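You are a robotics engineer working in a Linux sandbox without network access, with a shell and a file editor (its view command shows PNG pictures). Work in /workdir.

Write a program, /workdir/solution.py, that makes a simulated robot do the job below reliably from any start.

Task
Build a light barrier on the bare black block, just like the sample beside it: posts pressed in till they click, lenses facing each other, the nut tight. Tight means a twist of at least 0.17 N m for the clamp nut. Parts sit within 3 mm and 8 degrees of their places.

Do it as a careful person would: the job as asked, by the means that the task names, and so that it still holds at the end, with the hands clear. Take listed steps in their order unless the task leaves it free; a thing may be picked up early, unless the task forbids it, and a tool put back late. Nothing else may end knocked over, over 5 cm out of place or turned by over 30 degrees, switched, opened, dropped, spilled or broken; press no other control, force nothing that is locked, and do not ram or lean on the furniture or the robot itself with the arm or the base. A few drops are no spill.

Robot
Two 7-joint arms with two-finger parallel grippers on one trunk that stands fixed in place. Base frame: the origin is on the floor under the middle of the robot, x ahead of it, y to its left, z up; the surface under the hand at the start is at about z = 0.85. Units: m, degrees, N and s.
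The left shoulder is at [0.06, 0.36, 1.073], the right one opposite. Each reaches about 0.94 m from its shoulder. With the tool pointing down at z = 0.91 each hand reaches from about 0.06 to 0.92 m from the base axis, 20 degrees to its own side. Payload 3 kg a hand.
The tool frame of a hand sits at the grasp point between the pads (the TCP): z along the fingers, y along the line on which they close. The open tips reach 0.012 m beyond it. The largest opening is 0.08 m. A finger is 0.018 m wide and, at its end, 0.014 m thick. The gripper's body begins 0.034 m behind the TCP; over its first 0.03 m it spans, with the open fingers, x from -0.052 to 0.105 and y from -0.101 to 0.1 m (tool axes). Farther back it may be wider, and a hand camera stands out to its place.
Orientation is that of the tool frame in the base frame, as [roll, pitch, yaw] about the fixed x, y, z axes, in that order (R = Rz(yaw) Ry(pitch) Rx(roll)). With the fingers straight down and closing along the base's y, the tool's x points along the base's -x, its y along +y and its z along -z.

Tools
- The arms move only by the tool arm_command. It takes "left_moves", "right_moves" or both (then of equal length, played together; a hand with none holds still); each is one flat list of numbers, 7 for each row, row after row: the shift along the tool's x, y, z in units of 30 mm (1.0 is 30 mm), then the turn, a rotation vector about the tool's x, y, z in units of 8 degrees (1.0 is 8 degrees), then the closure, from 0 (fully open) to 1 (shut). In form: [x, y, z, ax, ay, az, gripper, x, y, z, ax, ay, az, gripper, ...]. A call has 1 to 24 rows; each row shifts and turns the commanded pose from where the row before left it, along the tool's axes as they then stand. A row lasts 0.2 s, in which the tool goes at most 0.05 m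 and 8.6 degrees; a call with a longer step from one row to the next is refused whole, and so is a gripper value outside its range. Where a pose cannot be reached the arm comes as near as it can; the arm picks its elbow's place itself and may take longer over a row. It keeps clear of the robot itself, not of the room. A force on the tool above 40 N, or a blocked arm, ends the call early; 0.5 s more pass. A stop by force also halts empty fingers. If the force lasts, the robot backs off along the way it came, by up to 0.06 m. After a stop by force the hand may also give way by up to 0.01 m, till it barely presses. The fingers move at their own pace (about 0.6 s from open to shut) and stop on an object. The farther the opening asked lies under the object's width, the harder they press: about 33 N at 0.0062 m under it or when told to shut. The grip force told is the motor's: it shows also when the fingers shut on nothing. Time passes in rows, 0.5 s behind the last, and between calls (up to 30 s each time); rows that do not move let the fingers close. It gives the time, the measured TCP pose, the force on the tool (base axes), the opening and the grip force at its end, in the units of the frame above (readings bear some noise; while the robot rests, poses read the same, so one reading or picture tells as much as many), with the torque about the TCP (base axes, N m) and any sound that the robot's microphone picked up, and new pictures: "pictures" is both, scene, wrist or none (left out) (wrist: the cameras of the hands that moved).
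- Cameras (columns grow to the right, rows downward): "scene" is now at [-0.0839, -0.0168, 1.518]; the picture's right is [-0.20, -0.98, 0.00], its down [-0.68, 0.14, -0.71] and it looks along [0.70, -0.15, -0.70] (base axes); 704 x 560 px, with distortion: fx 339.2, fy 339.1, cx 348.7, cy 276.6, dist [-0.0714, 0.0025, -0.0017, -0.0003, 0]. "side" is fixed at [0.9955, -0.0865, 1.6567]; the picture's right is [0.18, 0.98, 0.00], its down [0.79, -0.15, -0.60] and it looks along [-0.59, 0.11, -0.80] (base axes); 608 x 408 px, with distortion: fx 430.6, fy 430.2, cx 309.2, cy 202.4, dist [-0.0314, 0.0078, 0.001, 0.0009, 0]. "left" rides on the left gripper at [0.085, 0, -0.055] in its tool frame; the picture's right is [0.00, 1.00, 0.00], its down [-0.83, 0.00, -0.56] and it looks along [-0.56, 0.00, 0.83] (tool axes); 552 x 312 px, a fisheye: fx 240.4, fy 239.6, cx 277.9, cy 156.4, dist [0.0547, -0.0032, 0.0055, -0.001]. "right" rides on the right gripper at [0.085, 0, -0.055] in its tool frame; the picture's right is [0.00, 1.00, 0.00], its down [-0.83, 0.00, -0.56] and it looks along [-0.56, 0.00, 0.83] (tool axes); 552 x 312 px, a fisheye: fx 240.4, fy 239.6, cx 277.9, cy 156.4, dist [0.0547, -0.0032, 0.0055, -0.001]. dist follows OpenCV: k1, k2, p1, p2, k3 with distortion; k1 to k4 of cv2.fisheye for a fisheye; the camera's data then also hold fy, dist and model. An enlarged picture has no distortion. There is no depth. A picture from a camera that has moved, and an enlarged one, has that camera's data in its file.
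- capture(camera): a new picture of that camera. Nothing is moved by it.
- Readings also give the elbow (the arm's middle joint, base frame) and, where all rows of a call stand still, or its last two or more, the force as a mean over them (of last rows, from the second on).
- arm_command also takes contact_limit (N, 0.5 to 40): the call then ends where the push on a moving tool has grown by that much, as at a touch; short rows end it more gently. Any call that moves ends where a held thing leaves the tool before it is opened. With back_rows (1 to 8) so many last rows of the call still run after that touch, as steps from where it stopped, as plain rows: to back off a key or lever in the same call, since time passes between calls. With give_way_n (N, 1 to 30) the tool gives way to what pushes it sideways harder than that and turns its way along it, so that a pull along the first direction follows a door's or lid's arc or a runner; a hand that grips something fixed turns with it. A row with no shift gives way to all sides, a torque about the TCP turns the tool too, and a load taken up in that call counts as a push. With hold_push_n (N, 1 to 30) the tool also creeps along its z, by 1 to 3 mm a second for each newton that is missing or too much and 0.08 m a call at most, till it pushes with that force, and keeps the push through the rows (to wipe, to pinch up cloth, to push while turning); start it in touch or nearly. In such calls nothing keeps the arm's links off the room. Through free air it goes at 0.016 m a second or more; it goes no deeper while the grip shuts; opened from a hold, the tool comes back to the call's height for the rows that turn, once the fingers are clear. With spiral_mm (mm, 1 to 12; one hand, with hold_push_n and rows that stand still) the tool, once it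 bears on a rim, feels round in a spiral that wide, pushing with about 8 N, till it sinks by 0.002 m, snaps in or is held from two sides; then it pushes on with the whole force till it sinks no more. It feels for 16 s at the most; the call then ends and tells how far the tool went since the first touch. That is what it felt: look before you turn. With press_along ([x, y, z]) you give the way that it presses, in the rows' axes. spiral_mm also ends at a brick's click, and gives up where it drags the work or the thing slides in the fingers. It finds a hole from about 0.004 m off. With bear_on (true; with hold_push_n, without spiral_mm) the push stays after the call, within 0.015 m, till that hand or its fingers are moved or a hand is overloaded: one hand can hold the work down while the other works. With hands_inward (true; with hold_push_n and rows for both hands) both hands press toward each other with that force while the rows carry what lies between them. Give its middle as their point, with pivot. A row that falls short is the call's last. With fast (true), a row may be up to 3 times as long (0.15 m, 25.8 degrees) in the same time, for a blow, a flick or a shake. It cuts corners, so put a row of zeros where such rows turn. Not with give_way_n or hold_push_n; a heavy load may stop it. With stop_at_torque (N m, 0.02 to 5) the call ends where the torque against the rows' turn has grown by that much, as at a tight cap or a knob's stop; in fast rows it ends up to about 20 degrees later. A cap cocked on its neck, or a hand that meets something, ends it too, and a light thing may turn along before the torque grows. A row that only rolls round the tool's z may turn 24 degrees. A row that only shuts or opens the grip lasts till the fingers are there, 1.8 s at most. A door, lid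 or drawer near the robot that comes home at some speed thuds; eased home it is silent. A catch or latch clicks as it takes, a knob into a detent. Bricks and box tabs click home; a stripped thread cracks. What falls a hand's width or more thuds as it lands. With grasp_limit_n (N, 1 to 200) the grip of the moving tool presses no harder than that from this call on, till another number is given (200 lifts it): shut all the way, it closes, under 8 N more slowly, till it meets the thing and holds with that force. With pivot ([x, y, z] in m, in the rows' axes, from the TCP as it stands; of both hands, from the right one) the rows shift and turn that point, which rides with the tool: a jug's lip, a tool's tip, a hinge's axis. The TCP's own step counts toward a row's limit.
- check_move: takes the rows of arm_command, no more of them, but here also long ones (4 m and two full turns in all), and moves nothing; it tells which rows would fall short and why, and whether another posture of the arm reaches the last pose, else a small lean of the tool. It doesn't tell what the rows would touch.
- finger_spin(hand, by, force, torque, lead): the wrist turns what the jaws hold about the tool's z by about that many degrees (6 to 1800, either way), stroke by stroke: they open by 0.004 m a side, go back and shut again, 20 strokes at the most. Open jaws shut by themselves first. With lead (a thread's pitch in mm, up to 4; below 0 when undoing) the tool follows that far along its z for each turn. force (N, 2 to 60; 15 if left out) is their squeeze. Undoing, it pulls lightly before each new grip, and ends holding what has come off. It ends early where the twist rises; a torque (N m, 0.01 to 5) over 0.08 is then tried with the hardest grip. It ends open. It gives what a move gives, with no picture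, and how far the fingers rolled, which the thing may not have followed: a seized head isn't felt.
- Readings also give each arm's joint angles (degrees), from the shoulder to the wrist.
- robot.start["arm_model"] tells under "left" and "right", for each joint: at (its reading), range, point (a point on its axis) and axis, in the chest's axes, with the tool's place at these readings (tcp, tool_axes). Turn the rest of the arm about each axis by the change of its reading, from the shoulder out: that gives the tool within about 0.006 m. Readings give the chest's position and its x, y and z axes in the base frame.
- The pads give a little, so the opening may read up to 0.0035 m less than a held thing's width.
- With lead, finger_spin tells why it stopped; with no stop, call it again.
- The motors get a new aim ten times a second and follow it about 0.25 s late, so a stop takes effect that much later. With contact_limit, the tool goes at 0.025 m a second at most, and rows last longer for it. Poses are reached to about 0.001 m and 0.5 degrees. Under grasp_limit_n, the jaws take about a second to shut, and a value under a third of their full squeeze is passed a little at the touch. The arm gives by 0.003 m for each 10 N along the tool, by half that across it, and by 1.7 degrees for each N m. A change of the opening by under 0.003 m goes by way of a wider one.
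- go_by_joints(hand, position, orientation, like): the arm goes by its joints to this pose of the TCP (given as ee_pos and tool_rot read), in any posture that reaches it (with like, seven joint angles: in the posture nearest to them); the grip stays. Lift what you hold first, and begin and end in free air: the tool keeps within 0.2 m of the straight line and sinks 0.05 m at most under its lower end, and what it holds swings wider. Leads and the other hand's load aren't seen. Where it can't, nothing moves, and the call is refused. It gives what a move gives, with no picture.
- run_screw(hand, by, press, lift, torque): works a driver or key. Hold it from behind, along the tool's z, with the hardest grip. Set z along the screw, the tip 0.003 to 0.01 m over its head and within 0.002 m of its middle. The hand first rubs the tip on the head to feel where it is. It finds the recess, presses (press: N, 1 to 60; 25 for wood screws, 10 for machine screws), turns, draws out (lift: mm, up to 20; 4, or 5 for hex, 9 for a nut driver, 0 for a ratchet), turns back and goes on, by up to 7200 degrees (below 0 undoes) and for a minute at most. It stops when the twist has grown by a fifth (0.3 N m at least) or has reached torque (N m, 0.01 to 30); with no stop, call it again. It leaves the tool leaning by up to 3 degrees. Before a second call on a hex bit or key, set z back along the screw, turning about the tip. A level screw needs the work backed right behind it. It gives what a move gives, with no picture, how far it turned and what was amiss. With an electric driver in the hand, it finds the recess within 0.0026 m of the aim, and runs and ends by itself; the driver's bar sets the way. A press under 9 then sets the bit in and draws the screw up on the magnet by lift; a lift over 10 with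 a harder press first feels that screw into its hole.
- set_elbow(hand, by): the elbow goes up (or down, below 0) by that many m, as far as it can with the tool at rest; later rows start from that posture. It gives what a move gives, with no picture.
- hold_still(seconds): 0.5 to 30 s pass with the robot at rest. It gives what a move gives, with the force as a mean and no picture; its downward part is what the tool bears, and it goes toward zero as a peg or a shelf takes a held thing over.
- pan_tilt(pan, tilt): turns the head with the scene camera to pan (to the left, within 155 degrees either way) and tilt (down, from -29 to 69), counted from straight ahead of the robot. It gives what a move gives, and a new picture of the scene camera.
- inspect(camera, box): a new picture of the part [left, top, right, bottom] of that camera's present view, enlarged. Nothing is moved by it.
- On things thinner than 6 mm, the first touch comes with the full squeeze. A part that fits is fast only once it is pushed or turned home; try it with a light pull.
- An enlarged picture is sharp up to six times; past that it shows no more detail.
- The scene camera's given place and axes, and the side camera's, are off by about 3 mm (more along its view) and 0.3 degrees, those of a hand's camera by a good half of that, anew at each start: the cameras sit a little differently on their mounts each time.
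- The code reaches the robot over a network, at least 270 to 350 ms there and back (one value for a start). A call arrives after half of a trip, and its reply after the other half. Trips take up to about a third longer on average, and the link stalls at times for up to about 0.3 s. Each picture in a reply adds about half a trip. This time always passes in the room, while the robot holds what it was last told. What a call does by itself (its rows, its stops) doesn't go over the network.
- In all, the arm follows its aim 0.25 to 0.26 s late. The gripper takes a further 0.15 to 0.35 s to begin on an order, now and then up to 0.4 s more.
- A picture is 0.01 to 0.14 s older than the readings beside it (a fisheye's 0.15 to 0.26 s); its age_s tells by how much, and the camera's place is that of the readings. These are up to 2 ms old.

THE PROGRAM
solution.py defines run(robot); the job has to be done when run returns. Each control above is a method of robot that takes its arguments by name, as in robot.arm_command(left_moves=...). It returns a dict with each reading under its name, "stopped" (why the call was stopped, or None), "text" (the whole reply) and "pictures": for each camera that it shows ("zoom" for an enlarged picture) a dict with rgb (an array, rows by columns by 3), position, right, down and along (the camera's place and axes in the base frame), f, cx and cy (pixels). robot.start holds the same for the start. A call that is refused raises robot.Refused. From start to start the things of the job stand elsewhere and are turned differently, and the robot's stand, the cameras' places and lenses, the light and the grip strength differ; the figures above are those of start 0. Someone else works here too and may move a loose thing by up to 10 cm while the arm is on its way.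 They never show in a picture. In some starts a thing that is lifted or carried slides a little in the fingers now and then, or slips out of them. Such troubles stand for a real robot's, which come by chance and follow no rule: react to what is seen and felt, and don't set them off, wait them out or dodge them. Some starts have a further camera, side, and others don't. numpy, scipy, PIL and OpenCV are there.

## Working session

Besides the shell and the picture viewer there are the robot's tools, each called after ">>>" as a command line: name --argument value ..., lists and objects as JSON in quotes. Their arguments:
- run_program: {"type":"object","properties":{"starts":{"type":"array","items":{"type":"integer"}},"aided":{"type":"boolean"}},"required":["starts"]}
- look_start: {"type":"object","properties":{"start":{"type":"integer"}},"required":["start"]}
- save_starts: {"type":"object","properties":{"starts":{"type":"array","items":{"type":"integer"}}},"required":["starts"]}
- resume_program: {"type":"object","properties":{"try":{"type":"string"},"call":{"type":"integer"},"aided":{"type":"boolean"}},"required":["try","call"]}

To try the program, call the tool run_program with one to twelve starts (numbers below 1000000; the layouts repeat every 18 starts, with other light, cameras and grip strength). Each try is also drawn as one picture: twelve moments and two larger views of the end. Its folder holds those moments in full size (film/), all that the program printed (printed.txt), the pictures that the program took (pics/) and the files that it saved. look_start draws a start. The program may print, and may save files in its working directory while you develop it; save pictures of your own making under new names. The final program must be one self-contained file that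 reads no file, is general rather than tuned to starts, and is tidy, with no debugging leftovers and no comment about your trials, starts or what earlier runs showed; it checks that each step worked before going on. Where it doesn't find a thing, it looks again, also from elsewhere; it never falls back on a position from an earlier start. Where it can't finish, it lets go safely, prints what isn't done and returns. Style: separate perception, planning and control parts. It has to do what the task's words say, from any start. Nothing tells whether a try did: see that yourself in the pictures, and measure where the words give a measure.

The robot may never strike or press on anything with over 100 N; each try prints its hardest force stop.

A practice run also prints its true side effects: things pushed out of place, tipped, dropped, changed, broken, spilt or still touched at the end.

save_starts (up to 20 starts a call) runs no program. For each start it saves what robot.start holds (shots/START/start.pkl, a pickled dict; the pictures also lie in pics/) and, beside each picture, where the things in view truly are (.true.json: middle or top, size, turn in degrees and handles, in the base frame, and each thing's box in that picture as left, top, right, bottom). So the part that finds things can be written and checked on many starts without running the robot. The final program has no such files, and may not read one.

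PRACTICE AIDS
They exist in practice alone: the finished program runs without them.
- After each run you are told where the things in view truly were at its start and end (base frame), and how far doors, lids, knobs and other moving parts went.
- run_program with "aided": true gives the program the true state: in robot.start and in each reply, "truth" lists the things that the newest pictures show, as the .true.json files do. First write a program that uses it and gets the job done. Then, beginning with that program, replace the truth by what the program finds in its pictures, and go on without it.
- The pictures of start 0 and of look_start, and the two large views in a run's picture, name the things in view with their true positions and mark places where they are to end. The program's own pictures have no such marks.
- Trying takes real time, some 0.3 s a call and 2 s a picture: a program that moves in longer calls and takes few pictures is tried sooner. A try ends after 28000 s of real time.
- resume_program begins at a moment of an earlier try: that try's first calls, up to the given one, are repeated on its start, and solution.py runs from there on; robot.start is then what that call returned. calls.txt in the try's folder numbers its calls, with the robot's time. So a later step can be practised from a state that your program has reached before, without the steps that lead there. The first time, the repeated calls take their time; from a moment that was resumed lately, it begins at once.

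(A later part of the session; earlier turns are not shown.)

```bash
cd /workdir && sed -n 1,420p src/b_see.py
```

```text
# ======================================================================================
# Perception
# ======================================================================================

# For each colour: its hue, the spread of that hue, and the mix of red, green and blue
# that sets it off against the table, the block and the other parts.
COLOURS = {
    'red': (0, 18, (1, -1, 0)),
    'blue': (224, 16, (-0.5, -0.5, 1)),
    'green': (143, 18, (-1, 1, 0)),
    'yellow': (46, 17, (1, 0, -1)),
    'brass': (44, 17, (1, 0, -1)),
}


def table_colour(rgb):
    """The colour of the table, which is the bright, dull stuff that fills most pictures."""
    pixels = rgb[::3, ::3].reshape(-1, 3).astype(np.float32)
    pixels = pixels[(pixels.min(1) > 0.55 * pixels.max(1)) & (pixels.max(1) < 252)]
    if len(pixels) < 100:
        return np.full(3, 200.0)
    light = pixels.mean(1)
    low, high = np.percentile(light, [72, 92])
    return np.median(pixels[(light >= low) & (light <= high)], 0)


class Picture:
    """An enlarged picture, scaled so that the table is white, with its camera's pose."""

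    def __init__(self, data, camera, white):
        self.rgb = data['rgb'].astype(np.float32) / np.float32(white)
        self.camera = camera
        self.focal = data['f']
        self.middle = np.array([data['cx'], data['cy']])
        self.shape = self.rgb.shape[:2]
        self.hsv = cv2.cvtColor(cv2.GaussianBlur(self.rgb, (0, 0), 0.7), cv2.COLOR_RGB2HSV)
        self.hidden = np.zeros(self.shape, np.uint8)    # where things stand in the way of a fit
        self._tones = {}

    @property
    def eye(self):
        return self.camera[:3, 3]

    def pixels(self, points):
        """The pixels of points that are given in the camera's frame."""
        return self.middle + self.focal * points[..., :2] / np.maximum(points[..., 2:], 5.0)

    def project(self, points):
        return self.pixels(carry(inv(self.camera), points))

    def on_level(self, pixel, height):
        """The point at this height that the pixel shows."""
        ray = self.camera[:3, :3] @ np.append((np.asarray(pixel) - self.middle) / self.focal, 1)
        return self.eye + ray * (height - self.eye[2]) / min(ray[2], -1e-3)

    def scale(self, point):
        """Pixels to the millimetre at this point."""
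        return self.focal / max(carry(inv(self.camera), point)[2], 5.0)

    def shows(self, pixels, border=3):
        return np.all((pixels > border) & (pixels < np.array(self.shape[::-1]) - 1 - border), -1)

    def tone(self, colour):
        """How strong a colour is, pixel by pixel. 'slate' is the faint blue of the holder."""
        if colour == 'slate':
            return np.clip(5 * cv2.GaussianBlur(self.tone('blue'), (0, 0), 1.0), -0.1, 0.5)
        if colour not in self._tones:
            mix = (1 / 3, 1 / 3, 1 / 3) if colour == 'light' else COLOURS[colour][2]
            self._tones[colour] = cv2.GaussianBlur(self.rgb @ np.float32(mix), (0, 0), 0.8)
        return self._tones[colour]

    def mask(self, colour):
        hue, spread, _ = COLOURS[colour]
        return ((np.abs(wrap(self.hsv[..., 0] - hue)) < spread) & (self.hsv[..., 1] > 0.24)
                & (self.tone(colour) > 0.11)).astype(np.uint8)

    def cover(self, bodies, margin=0):
        """A mask of what convex bodies, given by their corners, cover in the picture."""
        covered = np.zeros(self.shape, np.uint8)
        for corners in bodies:
            hull = cv2.convexHull(np.clip(self.project(corners), -9999, 9999).astype(np.int32))
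            cv2.fillConvexPoly(covered, hull, 1)
            if margin:
                cv2.polylines(covered, [hull], True, 1, int(2 * margin) + 1)
        return covered

    def trace(self, edges, width):
        """A mask of straight edges, given by their ends."""
        traced = np.zeros(self.shape, np.uint8)
        cv2.polylines(traced, np.clip(self.project(edges), -9999, 9999).astype(np.int32), False, 1, int(width))
        return traced

    def mean(self, layer, points):
        """The mean of a layer over those of the points that the picture shows, or None."""
        pixels = self.project(points)
        pixels = pixels[self.shows(pixels, 1)]
        return float(sample(layer, pixels).mean()) if len(pixels) else None


class Camera:
    """Takes enlarged pictures, and keeps what has been learnt of the camera's errors."""

    def __init__(self, robot, name):
        self.robot, self.name = robot, name
        self.full_view = robot.start['pictures'][name]
        self.whites = []
        self.shift = np.zeros(3)        # from its given place to its true one
        self.correction = np.eye(4)     # of its given pose, in its own frame

    @staticmethod
    def given_pose(data):
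        pose = frame(*1000 * np.array(data['position']))
        pose[:3, :3] = Rotation.from_matrix(np.transpose([data['right'], data['down'], data['along']])).as_matrix()
        return pose

    def enlarge(self, low, high, shows_table):
        limits = self.full_view['rgb'].shape[1::-1]
        box = [int(edge) for corner in (low, high) for edge in np.clip(corner, 0, limits)]
        data = self.robot.inspect(camera=self.name, box=box)['pictures']['zoom']
        if shows_table or not self.whites:
            self.whites.append(table_colour(data['rgb']))
        pose = frame(*self.shift) @ self.given_pose(data) @ self.correction
        return Picture(data, pose, np.median(self.whites, 0))

    def overview(self, area):
        """A picture of an area of the table from a camera that stands still."""
        view = self.full_view
        corners = carry(inv(self.given_pose(view)), grid(*area, (TABLE, TABLE + 60)))
        pixels = view['f'] * corners[:, :2] / corners[:, 2:] + [view['cx'], view['cy']]
        return self.enlarge(pixels.min(0), pixels.max(0), True)

    def close_up(self, point, radius):
        """A picture round a point, given in its own frame, from a hand's fisheye camera."""
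        view = self.full_view
        size = np.array(view['rgb'].shape[1::-1])
        aside = max(norm(point[:2]), 1e-6)
        angle = np.arctan2(aside, point[2])
        middle = view['f'] * angle * (1 + 0.05 * angle ** 2) * point[:2] / aside + [view['cx'], view['cy']]
        half = np.clip(view['f'] * np.arctan(radius / norm(point)), 46, size[1] / 2)
        middle = np.clip(middle, half, size - half)
        return self.enlarge(middle - half, middle + half, radius >= 60)


def sample(layer, pixels):
    return map_coordinates(layer, [pixels[..., 1], pixels[..., 0]], np.float32, 1, 'nearest')


def disc(diameter):
    return cv2.getStructuringElement(cv2.MORPH_ELLIPSE, (2 * max(int(diameter / 2), 1) + 1,) * 2)


# ---- Fitting outlines to edges ---------------------------------------------------------

def along_polygon(corners, spacing, shortest=0.0):
    """Points along a closed polygon, away from its corners, and its directions there."""
    points, directions = [], []
    for start, end in zip(corners, np.roll(corners, -1, 0)):
        length = norm(end - start)
        if length > shortest:
            count = max(int(length / spacing), 1)
            shares = (np.arange(count) + 1) / (count + 1)
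            points.append(start + shares[:, None] * (end - start))
            directions.append(np.tile((end - start) / length, (count, 1)))
    return np.concatenate(points), np.concatenate(directions)


def silhouette(corners, spacing=1.5):
    """The outline of a convex body, as a function of its pose in the camera's frame."""
    def outline(seen):
        points = carry(seen, corners)
        flat = (1000 * points[:, :2] / points[:, 2:]).astype(np.float32)
        hull = cv2.convexHull(flat, clockwise=True, returnPoints=False).ravel()
        return along_polygon(corners[hull], spacing, 2.5)
    return outline


def rectangle(x, y, z, length, width):
    return np.array([[x + length / 2 * i, y + width / 2 * j, z] for i, j in ((1, 1), (-1, 1), (-1, -1), (1, -1))])


def joined(outlines):
    return tuple(map(np.concatenate, zip(*outlines)))


def block_outline(_seen):
    """The outer edges of the white rims and of the steel collars."""
    shapes = [rectangle(*rim) for rim in RIMS] + [ring(*place, COLLAR_TOP, 6.35, 14) for place in (STUD, PIN)]
    return joined(along_polygon(shape, 2.5) for shape in shapes)


def plate_outline(_seen):
    """The top of the holder's plate."""
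    length, width, height = HOLDER[1] - HOLDER[0]
    return along_polygon(rectangle(0, 0, height, length - 0.6, width - 0.6), 2)


def holder_outline(seen):
    """The dark holder against the table, and the edges where its rims meet walls that show."""
    plate, plate_directions = silhouette(bevelled(HOLDER[1] - HOLDER[0], (0.5, 0.5, 0.5)), 2)(seen)
    points, directions = joined(along_polygon(rectangle(*rim), 1.5) for rim in HOLDER_RIMS)
    sight = inv(seen)[:3, 3] - points
    shown = np.cross(sight, directions)[:, 2] > 0.12 * norm(sight, axis=1)
    return joined([(plate, -plate_directions), (points[shown], directions[shown])])


def find_edges(picture, colour, points, directions, span):
    """Searches across an outline, given in the camera's frame, for the step into `colour`.

    Returns the edges' pixels, the normals, which points are in view and which found an edge.
    """
    pixels = picture.pixels(points)
    along = picture.pixels(points + 0.1 * directions) - pixels
    inward = along[:, ::-1] * [1, -1] / np.maximum(norm(along, axis=1, keepdims=True), 1e-9)
    reach = max(span * picture.focal / np.median(points[:, 2]), 1.5)
    offsets = np.arange(-reach - 1.5, reach + 1.51, 0.5)
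    profile = sample(picture.tone(colour), pixels[:, None] + offsets[:, None] * inward[:, None])
    steps = profile[:, 4:] - profile[:, :-4]
    strongest = steps.max(1, keepdims=True)
    peaks = (steps[:, 1:-1] >= np.maximum(steps[:, :-2], steps[:, 2:])) & (steps[:, 1:-1] > 0.6 * strongest)
    best = np.where(peaks, np.abs(offsets[3:-3]), np.inf).argmin(1) + 1
    before, peak, after = (steps[np.arange(len(best)), best + i] for i in (-1, 0, 1))
    shift = offsets[2:-2][best] + 0.25 * (before - after) / np.minimum(before - 2 * peak + after, -1e-6)
    in_view = picture.shows(pixels) & (sample(picture.hidden, pixels) < 0.1)
    found = in_view & peaks.any(1) & (peak > 0.035)
    return pixels + np.where(found, shift, 0)[:, None] * inward, inward, in_view, found


@dataclass
class Fit:
    values: np.ndarray
    matched: int            # outline points that lie on an edge
    share: float            # their share of those in view
    pose: np.ndarray = None


def fit_outline(pictures, colour, outline, seen_as, leeway, spans, hints=None):
    """Finds the values for which `outline`, at the poses seen_as(values, picture), meets the edges.

    `leeway` is how far each value is expected to lie from zero; `spans` are the distances over
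    which edges are sought, round by round. With `hints`, a pose for each picture, the first round
    seeks them there.
    """
    leeway = np.array(leeway, float)
    values = np.zeros(len(leeway))
    for span in spans:
        matches, in_view = [], 0
        for index, picture in enumerate(pictures):
            seen = inv(picture.camera) @ hints[index] if hints else seen_as(values, picture)
            points, directions = outline(seen)
            edges, normals, visible, found = find_edges(
                picture, colour, carry(seen, points), directions @ seen[:3, :3].T, span)
            matches.append((picture, points[found], edges[found], normals[found]))
            in_view += visible.sum()

        def misses(trial):
            gaps = []
            for picture, points, edges, normals in matches:
                placed = carry(seen_as(trial, picture), points)
                gaps.append(((picture.pixels(placed) - edges) * normals).sum(1) * placed[:, 2] / picture.focal)
            return np.concatenate(gaps)

        gaps = misses(values)
        slopes = np.stack([(misses(values + 0.01 * step) - gaps) / 0.01 for step in np.diag(leeway)], 1)
        change = np.zeros(len(leeway))
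        for softness in np.array([3, 2, 1.5, 1, 1, 1]) * max(0.12 * span, 0.12):
            weighted = slopes.T / (1 + ((gaps + slopes @ change) / softness) ** 2) / 0.5 ** 2
            change = -np.linalg.solve(weighted @ slopes + np.eye(len(leeway)), weighted @ gaps + values / leeway)
        values, hints = values + change * leeway, None
    tolerance = max(0.4, 0.8 / pictures[0].focal * seen_as(values, pictures[0])[2, 3])
    matched = int((np.abs(misses(values)) < tolerance).sum())
    return Fit(values, matched, matched / max(in_view, 1))


# How far a fit may shift a thing along x, y and z, and turn it about z, y and x.
SLIDING, ANY_WAY = (4, 4, 0.01, 6, 0.01, 0.01), (2, 2, 2, 4, 4, 4)
SCREWING, BETWEEN_PADS = (0.2, 0.2, 4, 0.01, 0.01, 0.01), (2, 0.4, 2, 0.5, 4, 0.5)


def fit_pose(pictures, colour, outline, guess, pivot, leeway, spans):
    """Fits a thing's pose by shifting and turning the guess in the frame `pivot`."""
    local = inv(pivot) @ guess

    def pose(values):
        return pivot @ frame(*values) @ local

    fit = fit_outline(pictures, colour, outline, lambda values, picture: inv(picture.camera) @ pose(values),
                      leeway, spans)
    fit.pose = pose(np.where(np.array(leeway) > 0.01, fit.values, 0))
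    return fit


def fit_block(pictures, guess, spans=(4, 2.5, 1.2, 0.7)):
    return fit_pose(pictures, 'light', block_outline, guess, guess, SLIDING, spans)


def fit_holder(picture, guess):
    rough = fit_pose([picture], 'slate', plate_outline, guess, guess, SLIDING, (6, 4, 2.5, 1.5)).pose
    return fit_pose([picture], 'light', holder_outline, rough, rough, SLIDING, (1.2, 0.7))


def fit_part(pictures, part, guess, leeway=SLIDING, spans=(2.5, 1.2, 0.7)):
    if part is NUT:     # its outline does not tell its turn
        leeway = (*leeway[:3], 0.01, *leeway[4:])
    return fit_pose(pictures, part.colour, silhouette(part.coloured), guess, frame(*part.middle(guess)), leeway, spans)


def fit_held(picture, part, tool, guess):
    """Fits the pose of a part in the fingers, where it can only slide and swing."""
    outline = silhouette(part.coloured)
    fits = [fit_pose([picture], part.colour, outline, tool @ frame(pitch=swing) @ inv(tool) @ guess,
                     tool, BETWEEN_PADS, (5, 3, 1.5, 0.7)) for swing in (0, -15, 15, -30, 30)]
    return max(fits, key=lambda fit: fit.share + 0.08 * (fit is fits[0]))


def fit_camera_mount(pictures, blocks):
    """How a hand's camera really sits, from views of the block and the pose that each alone gives it.

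    The fit's pose is the correction, in the camera's frame.
    """
    def seen_as(values, picture):
        return inv(picture.camera @ frame(*values[:6])) @ blocks[0] @ frame(*values[6:8], yaw=values[8])

    fit = fit_outline(pictures, 'light', block_outline, seen_as,
                      (1.5, 1.5, 1.5, 0.15, 0.15, 0.15, 8, 8, 3), (8, 2, 1, 0.7), blocks)
    fit.pose = frame(*fit.values[:6])
    return fit


# ---- Searching the table for the block, the sample and the holder -----------------------

def search_pattern(picture, groups, area, avoid=()):
    """The pose on the table, within `area`, at which the picture fits a pattern best, and its score.

    Each group is (layer, points): the layer should be 1 at these points of the thing. The score
    is the geometric mean over the groups. Poses that stand near those in `avoid` are left out.
    """
    step, border = 3.0, 30
    xs, ys = (np.arange(low - border * step, high + border * step, step) for low, high in area)
    plane = np.stack([*np.meshgrid(xs, ys, indexing='ij'), np.zeros((len(xs), len(ys)))], -1)
    flattened = []
    for layer, points in groups:
        pixels = picture.project(plane + [0, 0, TABLE + points[:, 2].mean()])
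        flattened.append(sample(layer, pixels) * picture.shows(pixels, 0))
    inner = plane[border:-border, border:-border]
    allowed = np.ones(inner.shape[:2], np.float32)
    for other in avoid:
        allowed *= norm(inner[..., :2] - other[:2, 3], axis=-1) > 55
    best = (-1.0, None)
    for yaw in range(0, 360, 5):
        score = allowed.copy()
        for flat, (_, points) in zip(flattened, groups):
            cells = np.round(carry(frame(yaw=yaw), points)[:, :2] / step).astype(int) + border
            score *= sum(flat[i:i + len(inner), j:j + inner.shape[1]] for i, j in cells) / len(cells) + 0.02
        cell = np.unravel_index(score.argmax(), score.shape)
        if score[cell] > best[0]:
            best = (score[cell], frame(*inner[cell][:2], TABLE, yaw))
    return best[1], best[0] ** (1 / len(groups))


def area_scale(picture, area):
    return picture.scale([*np.mean(area, 1), TABLE])


def top_points(part, seat):
    x, y, z = part.corners.max(0)
    return carry(seat, grid(np.linspace(-0.6 * x, 0.6 * x, 4), (-y / 2, y / 2), [z]))


def search_block(picture, area, mounted=(), avoid=()):
    """Looks for a black block with white rims that bears the `mounted` (part, seat) pairs."""
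    scale = area_scale(picture, area)
    light = picture.tone('light')
    ground = cv2.morphologyEx(light, cv2.MORPH_OPEN, disc(6 * scale))
    ridges = cv2.dilate(np.clip((light - ground) / 0.25, 0, 1), disc(3 * scale))
    black = np.clip((0.62 - cv2.blur(light, disc(3 * scale).shape)) / 0.15, 0, 1)
    bare = np.concatenate([grid(np.linspace(-59, 59, 9), [0, 37], [28]), grid([-59, 59], [-34, -18, 18], [28]),
                           grid([] if mounted else [-20, 0, 20], [20], [28]).reshape(-1, 3),
                           grid([] if mounted else [-30, -10], [-18], [28]).reshape(-1, 3)])
    groups = [(black, bare)] * 2
    for x, y, z, length, width in RIMS[1:] if mounted else RIMS:
        groups.append((ridges, along_polygon(rectangle(x, y, z, length - 2, width - 2), 5.5)[0]))
    for part, seat in mounted:
        if part is not POST:
            colour = picture.mask('red') | picture.mask('blue') if part in HEADS else picture.mask(part.colour)
            groups.append((cv2.dilate(colour, disc(3 * scale)), top_points(part, seat)))
    return search_pattern(picture, groups, area, avoid)


def locate_block(picture, area, mounted, avoid):
    """Searches for the block and fits it. Its sockets alone look the same from the other side."""
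    rough, _ = search_block(picture, area, mounted, avoid)
    turned = rough @ frame(y=2 * SOCKETS[0][1], yaw=180)
    return max((fit_block([picture], pose) for pose in (rough, turned)), key=lambda fit: fit.matched)


def search_sample(picture, area):
    return search_block(picture, area, CLAMP + tuple(zip(HEADS, HEAD_SEATS)))


def read_heads(picture, sample_pose):
    """Which head the sample bears on each post, or None if that does not show."""
    heads = []
    for seat in HEAD_SEATS:
        shares = {head: picture.mean(picture.mask(head.colour), top_points(head, sample_pose @ seat)) or 0
                  for head in HEADS}
        heads += [head for head, share in shares.items() if share > 0.4]
    return heads if len(heads) == len(set(heads)) == 2 else None


def read_sample(picture, rough):
    """The sample's exact pose and its (part, seat) pairs in the order of building, or None."""
    heads = read_heads(picture, rough)
    if heads is None:
        return None
    fits = [fit_part([picture], head, rough @ seat, spans=(5, 2.5, 1.2, 0.7)) for head, seat in zip(heads, HEAD_SEATS)]
    first, second = (fit.pose[:2, 3] for fit in fits)
    yaw = np.degrees(np.arctan2(*(second - first)[::-1]))
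    pose = frame(*(first + second) / 2, TABLE, yaw) @ frame(y=-SOCKETS[0][1])
```

```bash
cd /workdir && sed -n 420,700p src/b_see.py
```

```text
    pose = frame(*(first + second) / 2, TABLE, yaw) @ frame(y=-SOCKETS[0][1])
    picture.hidden = picture.cover([carry(pose @ STRAP_SEAT, STRAP.hull)])
    amplifier = fit_part([picture], AMPLIFIER, pose @ AMPLIFIER_SEAT, (1, 1, 0.01, 1, 0.01, 0.01)).pose
    facing = turn_by_marks([picture], AMPLIFIER, [amplifier, amplifier @ frame(yaw=180)])
    if facing is None or min(fit.share for fit in fits) < 0.4 or abs(norm(second - first) - 80) > 3:
        return None
    seat = AMPLIFIER_SEAT if facing is amplifier else AMPLIFIER_SEAT @ frame(yaw=180)
    return pose, [(AMPLIFIER, seat), *CLAMP[1:], *zip((POST, POST), POST_SEATS), *zip(heads, HEAD_SEATS)]


def search_holder(picture, area, avoid=()):
    """Looks for a slate-grey plate of the holder's size."""
    tint = cv2.blur(picture.tone('blue'), disc(3 * area_scale(picture, area)).shape)
    slate = np.clip((tint - 0.01) / 0.05, 0, 1) * (picture.hsv[..., 1] < 0.27) * (picture.tone('light') < 0.95)
    other = 1 - np.clip((tint - 0.01) / 0.05, 0, 1)
    groups = [(slate, grid([-41, -3, 3, 41], [-9, 0, 9], [8]))]
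    for side in (-1, 1):
        groups += [(slate, grid(np.linspace(-42, 42, 9), [19 * side], [8])),
                   (other, grid(np.linspace(-40, 40, 9), [27 * side], [8])),
                   (other, grid([50 * side], np.linspace(-18, 18, 5), [8]))]
    return search_pattern(picture, groups, area, avoid)


def table_spots(picture, mask, step):
    """The points of a grid on the table that a mask covers in the picture."""
    spots = grid(*(np.arange(low - 100, high + 100, step) for low, high in WORK_AREA), [TABLE])
    pixels = picture.project(spots)
    return spots[(sample(mask, pixels) > 0.5) & picture.shows(pixels)]


def find_bare_table(picture, movable):
    """Points with only perforated table round them, once the `movable` bodies are gone."""
    scale = area_scale(picture, WORK_AREA)
    light = picture.tone('light')
    web = cv2.morphologyEx(light, cv2.MORPH_CLOSE, disc(9 * scale))
    perforated = cv2.blur(web - light, disc(16 * scale).shape) > 0.04 * web
    bare = np.float32(perforated & (web > 0.55) & (picture.mask('yellow') == 0) | picture.cover(movable, 12 * scale))
    spots = table_spots(picture, bare, 12)
    surroundings = np.concatenate([ring(0, 0, 0, radius) for radius in (8, 17, 26, 35)])
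    return spots[sample(bare, picture.project(spots[:, None] + surroundings)).mean(1) > 0.97]


def find_controller(picture):
    """Points that fill the controller, which stands behind its steel-blue panel."""
    scale = area_scale(picture, WORK_AREA)
    hue, saturation, value = picture.hsv.transpose(2, 0, 1)
    panel = np.uint8((np.abs(hue - 205) < 25) & (saturation > 0.22) & (value > 0.2))
    panel = cv2.morphologyEx(cv2.morphologyEx(panel, cv2.MORPH_OPEN, disc(2)), cv2.MORPH_CLOSE, disc(24 * scale))
    contour = max(cv2.findContours(panel, cv2.RETR_EXTERNAL, cv2.CHAIN_APPROX_SIMPLE)[0], key=cv2.contourArea,
                  default=np.zeros((1, 1, 2), np.int32))
    covered = np.zeros_like(panel)
    if cv2.contourArea(contour) > (50 * scale) ** 2:
        cv2.fillConvexPoly(covered, cv2.convexHull(contour), 1)
    return np.concatenate([table_spots(picture, covered, 12) + [0, 0, height] for height in range(10, 135, 15)])


def find_cables(picture, known):
    """Points on the yellow cables. The `known` bodies are none."""
    free = 1 - picture.cover(known, 6 * area_scale(picture, WORK_AREA))
    return table_spots(picture, picture.mask('yellow') * free, 4) + [0, 0, 6]


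# ---- Finding the coloured parts, however they lie ------------------------------------------

COMPASS = ring(0, 0, 0, 1, 24)[:, :2]
RANDOM = np.random.default_rng(0)


def level_at(picture, pixel, blocks):
    """The height of what a pixel shows: the top of one of the blocks, or else the table."""
    point = picture.on_level(pixel, TABLE + BLOCK[1, 2])
    on_block = any(np.all(np.abs(carry(inv(block), point)[:2]) < BLOCK[1, :2]) for block in blocks)
    return point[2] if on_block else TABLE


def match_blob(picture, part, extents, level):
    """The upright pose, on this level, whose outline reaches as far each way as a blob, and the misfit."""
    height = level + part.centre[2]
    place = picture.on_level(2 * COMPASS.T @ extents / len(COMPASS), height)
    best = (None, np.inf)
    for yaw in np.arange(0, part.period, 3.0):
        gaps = extents - (picture.project(carry(frame(*place[:2], level, yaw), part.corners)) @ COMPASS.T).max(0)
        shift = 2 * COMPASS.T @ gaps / len(COMPASS)
        misfit = np.sqrt(np.mean((gaps - COMPASS @ shift) ** 2)) / picture.scale(place)
        if misfit < best[1]:
            best = (frame(*picture.on_level(picture.project(place) + shift, height)[:2], level, yaw), misfit)
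    return best


@dataclass
class Sighting:
    picture: Picture
    extents: np.ndarray     # how far the part's blob reaches each way of the compass
    pose: np.ndarray        # where the part would stand if it stood upright


def find_part(picture, part, near, reach, blocks, taken, ruled_out):
    """A sighting of a part within `reach` of the point `near`, or None.

    It may lie as high as `near` or on one of the `blocks`, but not within the convex bodies in
    `taken`, nor by the points in `ruled_out`.
    """
    scale = picture.scale(near)
    mask = cv2.morphologyEx(picture.mask(part.colour), cv2.MORPH_CLOSE, disc(1.5 * scale))
    mask *= 1 - picture.cover(taken, 1 + 1.5 * scale)
    if part in (AMPLIFIER, NUT):    # the cables are yellow too, but thin
        mask *= cv2.dilate(cv2.morphologyEx(mask, cv2.MORPH_OPEN, disc(7 * scale)), disc(4 * scale))
    longest, thinnest = 2 * norm(part.corners - part.centre, axis=1).max(), np.ptp(part.corners, axis=0).min()
    best = (None, 5.0)
    for contour in cv2.findContours(mask, cv2.RETR_EXTERNAL, cv2.CHAIN_APPROX_NONE)[0]:
        blob = contour[:, 0]
        if len(blob) < 30 * scale or not picture.shows(blob, 0).all():
            continue
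        extents = (blob @ COMPASS.T).max(0) + 0.3
        for level in {level_at(picture, blob.mean(0), blocks), max(near[2] - part.centre[2], TABLE)}:
            pose, misfit = match_blob(picture, part, extents, level)
            widths = (extents + np.roll(extents, len(COMPASS) // 2)) / picture.scale(part.middle(pose))
            distance = norm(pose[:2, 3] - near[:2])
            if (0.6 * longest < widths.max() < 1.35 * longest and widths.min() > 0.7 * thinnest and distance < reach
                    and norm(ruled_out[:, :2] - pose[:2, 3], axis=1).min(initial=99) > 35
                    and misfit + distance / 250 < best[1]):
                best = (Sighting(picture, extents, pose), misfit + distance / 250)
    return best[0]


def climb(score, poses, shift, turn, hops=(), brood=40):
    """Tries random small moves, and the given hops, on each pose and keeps the best.

    Returns the poses and their scores, the best first.
    """
    sizes = RANDOM.uniform(0.1, 1, (len(poses) * brood, 1))
    shifts, turns = sizes * RANDOM.normal(size=(2, len(sizes), 3))
    moves = frames(shifts * shift, Rotation.from_rotvec(turns * turn, degrees=True)).reshape(-1, brood, 4, 4)
    moves[:, :len(hops) + 1] = [np.eye(4), *hops]
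    trials = poses[:, None] @ moves
    scores = score(trials.reshape(-1, 4, 4)).reshape(-1, brood)
    order = np.argsort(-scores.max(1))
    return trials[order, scores.argmax(1)[order]], scores.max(1)[order]


def pixels_for(picture, poses, points):
    """The pixels of a thing's points, for each of many poses of it."""
    seen = (inv(picture.camera) @ poses).astype(np.float32)
    return picture.pixels(np.float32(points) @ seen[:, :3, :3].transpose(0, 2, 1) + seen[:, None, :3, 3])


def triangulate(sightings, part):
    """The point where the lines of sight to a part's blobs meet."""
    system, wanted = 1e-3 * np.eye(3), 1e-3 * part.middle(sightings[-1].pose)
    for sighting in sightings:
        ray = part.middle(sighting.pose) - sighting.picture.eye
        across = np.eye(3) - np.outer(ray, ray) / (ray @ ray)
        system, wanted = system + across, wanted + across @ sighting.picture.eye
    return np.linalg.solve(system, wanted)


def locate_part(sightings, part):
    """Fits a part, but for the symmetry of its outline, to two or more sightings."""
    pictures = [sighting.picture for sighting in sightings]
    middle = triangulate(sightings, part)

    def score(poses):
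        total = 0
        for sighting in sightings:
            extents = (pixels_for(sighting.picture, poses, part.coloured - part.centre) @ COMPASS.T).max(1)
            gaps = (sighting.extents - extents) / sighting.picture.scale(middle)
            total = total - (np.log1p(gaps ** 2) * np.where(gaps > 0, 1, 0.5)).mean(1)
        return total

    flat = [frame(*middle, yaw) @ face for face in FACES for yaw in range(0, 180, 6)]
    poses = np.concatenate([flat, frames([middle] * 1500, Rotation.from_quat(RANDOM.normal(size=(1500, 4))))])
    poses, _ = climb(score, poses, 1.5, 0, brood=8)
    for count, shift, turn in ((120, 1.5, 5), (60, 1.5, 8), (30, 1, 6), (30, 1, 4)) + ((10, 0.5, 3),) * 4:
        poses, _ = climb(score, poses[:count], shift, turn)
    fits = [fit_part(pictures, part, pose @ frame(*-part.centre), ANY_WAY) for pose in poses[:3]]
    return max(fits, key=lambda fit: fit.share)


def mark_evidence(picture, part, pose, radius):
    """1 where a round mark shows at this pose, -1 where the face is bare there, 0 where it is out of sight."""
    sight = carry(inv(pose), picture.eye)
    spot = np.concatenate([ring(0, 0, 0, share * radius, 12) for share in (0.3, 0.6)])
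    inside, outside = (picture.project(carry(pose, points)) for points in (spot, ring(0, 0, 0, radius + 1.5)))
    coloured = picture.mask(part.colour)
    face = outside[sample(coloured, outside) > 0.9]
    if len(face) < 5 or sample(picture.hidden, inside).any():
        return 0.0
    light = picture.tone('light')
    odd = (sample(coloured, inside) < 0.5) | (np.abs(sample(light, inside) / np.median(sample(light, face)) - 1) > 0.17)
    return float(np.clip((odd.mean() - 0.45) / 0.3, -1, 1) * np.clip((sight[2] / norm(sight) - 0.15) / 0.15, 0, 1))


def support_evidence(part, pose):
    """Speaks for a pose that rests on the table or at the level of the block, and against one under the table."""
    height = carry(pose, part.hull)[:, 2].min() - TABLE
    return -2 if height < -2.5 else int(min(abs(height), abs(height - BLOCK[1, 2])) < 2)


def turn_by_marks(pictures, part, poses):
    """Of several poses with the same outline, the one that the part's marks show, or None."""
    evidence = [support_evidence(part, pose) + sum(mark_evidence(picture, part, pose @ mark, radius)
                                                   for picture in pictures for mark, radius in part.marks)
                for pose in poses]
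    second, best = np.argsort(evidence)[-2:]
    return poses[best] if evidence[best] - evidence[second] > 0.9 else None


def orient_part(pictures, part, pose):
    """The whole pose of a part whose outline has been fitted, or None. The strap has no upper side."""
    pose = turn_by_marks(pictures, part, [twin for twin in part.look_alikes(pose) if part is not STRAP or twin[2, 2] >= 0])
    return None if pose is None else part.settled(pose)


# ---- Finding a clear post by its faint edges ------------------------------------------------

POST_SHOWS = 110            # the least score of a post that is really there
POST_EDGES = np.concatenate([edges_of(column(0, 0, 26, 11.6, 15.6, -26)), edges_of(column(0, 0, 35, 7.6, 7.6, 26))])
POST_HOPS = [frame(yaw=90), frame(roll=180), frame(yaw=90, roll=180), *(frame(z=z) for z in (-18, -9, 9, 18)),
             frame(x=12), frame(x=-12), frame(y=16), frame(y=-16)]


def faint_lines(picture):
    """At each pixel, the strength of a faint line and twice the angle of its normal, as a vector."""
    light = cv2.GaussianBlur(picture.rgb.mean(2), (0, 0), 1.2)
    xx, yy, xy = (cv2.Sobel(light, cv2.CV_32F, *order, scale=0.25) for order in ((2, 0), (0, 2), (1, 1)))
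    coloured = np.uint8((picture.hsv[..., 1] > 0.35) & (picture.hsv[..., 2] > 0.3))
    plain = (cv2.morphologyEx(picture.tone('light'), cv2.MORPH_GRADIENT, disc(9)) < 0.33) & (cv2.dilate(coloured, disc(5)) == 0)
    lines = cv2.GaussianBlur(np.dstack([xx - yy, 2 * xy]) * ((xx + yy) * plain)[..., None], (0, 0), 1.5)
    strength = norm(lines, axis=2) + 1e-12
    noise = 15 * np.median(np.abs(xx + yy)[plain]) ** 2 + 1e-9
    weight = np.log1p(np.minimum(strength / noise, 40)) / strength * plain * (picture.hidden == 0)
    return np.float32(lines * weight[..., None])


def edge_score(pictures, lines, near, blur, edges, spacing):
    """A function that tells for many poses how well the edges of a post would lie on faint lines."""
    layers = []
    for picture, layer in zip(pictures, lines):
        scale = picture.scale(near)
        layer = (cv2.GaussianBlur(layer, (0, 0), max(blur * scale, 0.5))
                 - cv2.GaussianBlur(layer, (0, 0), (3 * blur + 4) * scale))
        layer[[0, -1]] = layer[:, [0, -1]] = 0
        layers.append((layer[..., 0] + 1j * layer[..., 1]) / scale)
    counts = np.maximum(np.round(norm(edges[:, 1] - edges[:, 0], axis=1) / spacing).astype(int), 1)
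    owner = np.repeat(np.arange(len(edges)), counts)
    shares = np.concatenate([(np.arange(count) + 0.5) / count for count in counts])

    def score(poses):
        total = 0
        for picture, layer in zip(pictures, layers):
            ends = (pixels_for(picture, poses, edges.reshape(-1, 3)) @ [1, 1j]).reshape(len(poses), -1, 2)
            runs = ends[..., 1] - ends[..., 0]
            pixels = ends[:, owner, 0] + runs[:, owner] * shares + (0.5 + 0.5j)
            found = layer[np.clip(pixels.imag, 0, len(layer) - 1).astype(int),
                          np.clip(pixels.real, 0, layer.shape[1] - 1).astype(int)]
            total = total - (found * (np.conj(runs ** 2) / (abs(runs) + 1e-6) / counts)[:, owner]).real.sum(1)
        return total / len(pictures) * (poses[:, 2, 3] - 26 * np.abs(poses[:, 2, 2]) > TABLE - 3)
    return score


def locate_post(pictures, near, reach, count=40000):
    """The pose of a post that lies, leans or stands within `reach` of a point, and how clearly it shows."""
    lines = [faint_lines(picture) for picture in pictures]
    kinds = RANDOM.integers(0, 5, count)    # twice on the table; lying higher up; standing; leaning
    tilts = np.select([kinds < 3, kinds == 3], [90, 0], RANDOM.uniform(25, 90, count))
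    levels = RANDOM.choice([0, 8, 28, 28, 37], count) * np.select([kinds < 2, kinds < 4], [0, 1], RANDOM.random(count))
    heights = TABLE + levels + 26 * np.cos(np.radians(tilts)) + 7 * np.sin(np.radians(tilts))
    angles = np.column_stack([RANDOM.choice([0, 90], count), tilts, RANDOM.uniform(0, 360, count)])
    poses = frames(np.column_stack([near[:2] + RANDOM.uniform(-reach, reach, (count, 2)), heights]),
                   Rotation.from_euler('zyz', angles, degrees=True))
    long_edges = POST_EDGES[norm(POST_EDGES[:, 1] - POST_EDGES[:, 0], axis=1) > 30]
    poses = poses[np.argsort(-edge_score(pictures, lines, near, 4, long_edges, 10)(poses))]
    for blur, kept, rounds in ((3, 300, 2), (1.5, 150, 5), (0.7, 50, 8), (0.25, 12, 15)):
        score = edge_score(pictures, lines, near, blur, POST_EDGES, max(3 * blur, 2))
        for _ in range(rounds):
            poses, scores = climb(score, poses[:kept], blur * np.array([1.5, 1.5, 3]), blur * np.array([3, 3, 10]), POST_HOPS)
    return poses[0] @ frame(*-POST.centre), scores[0]
```

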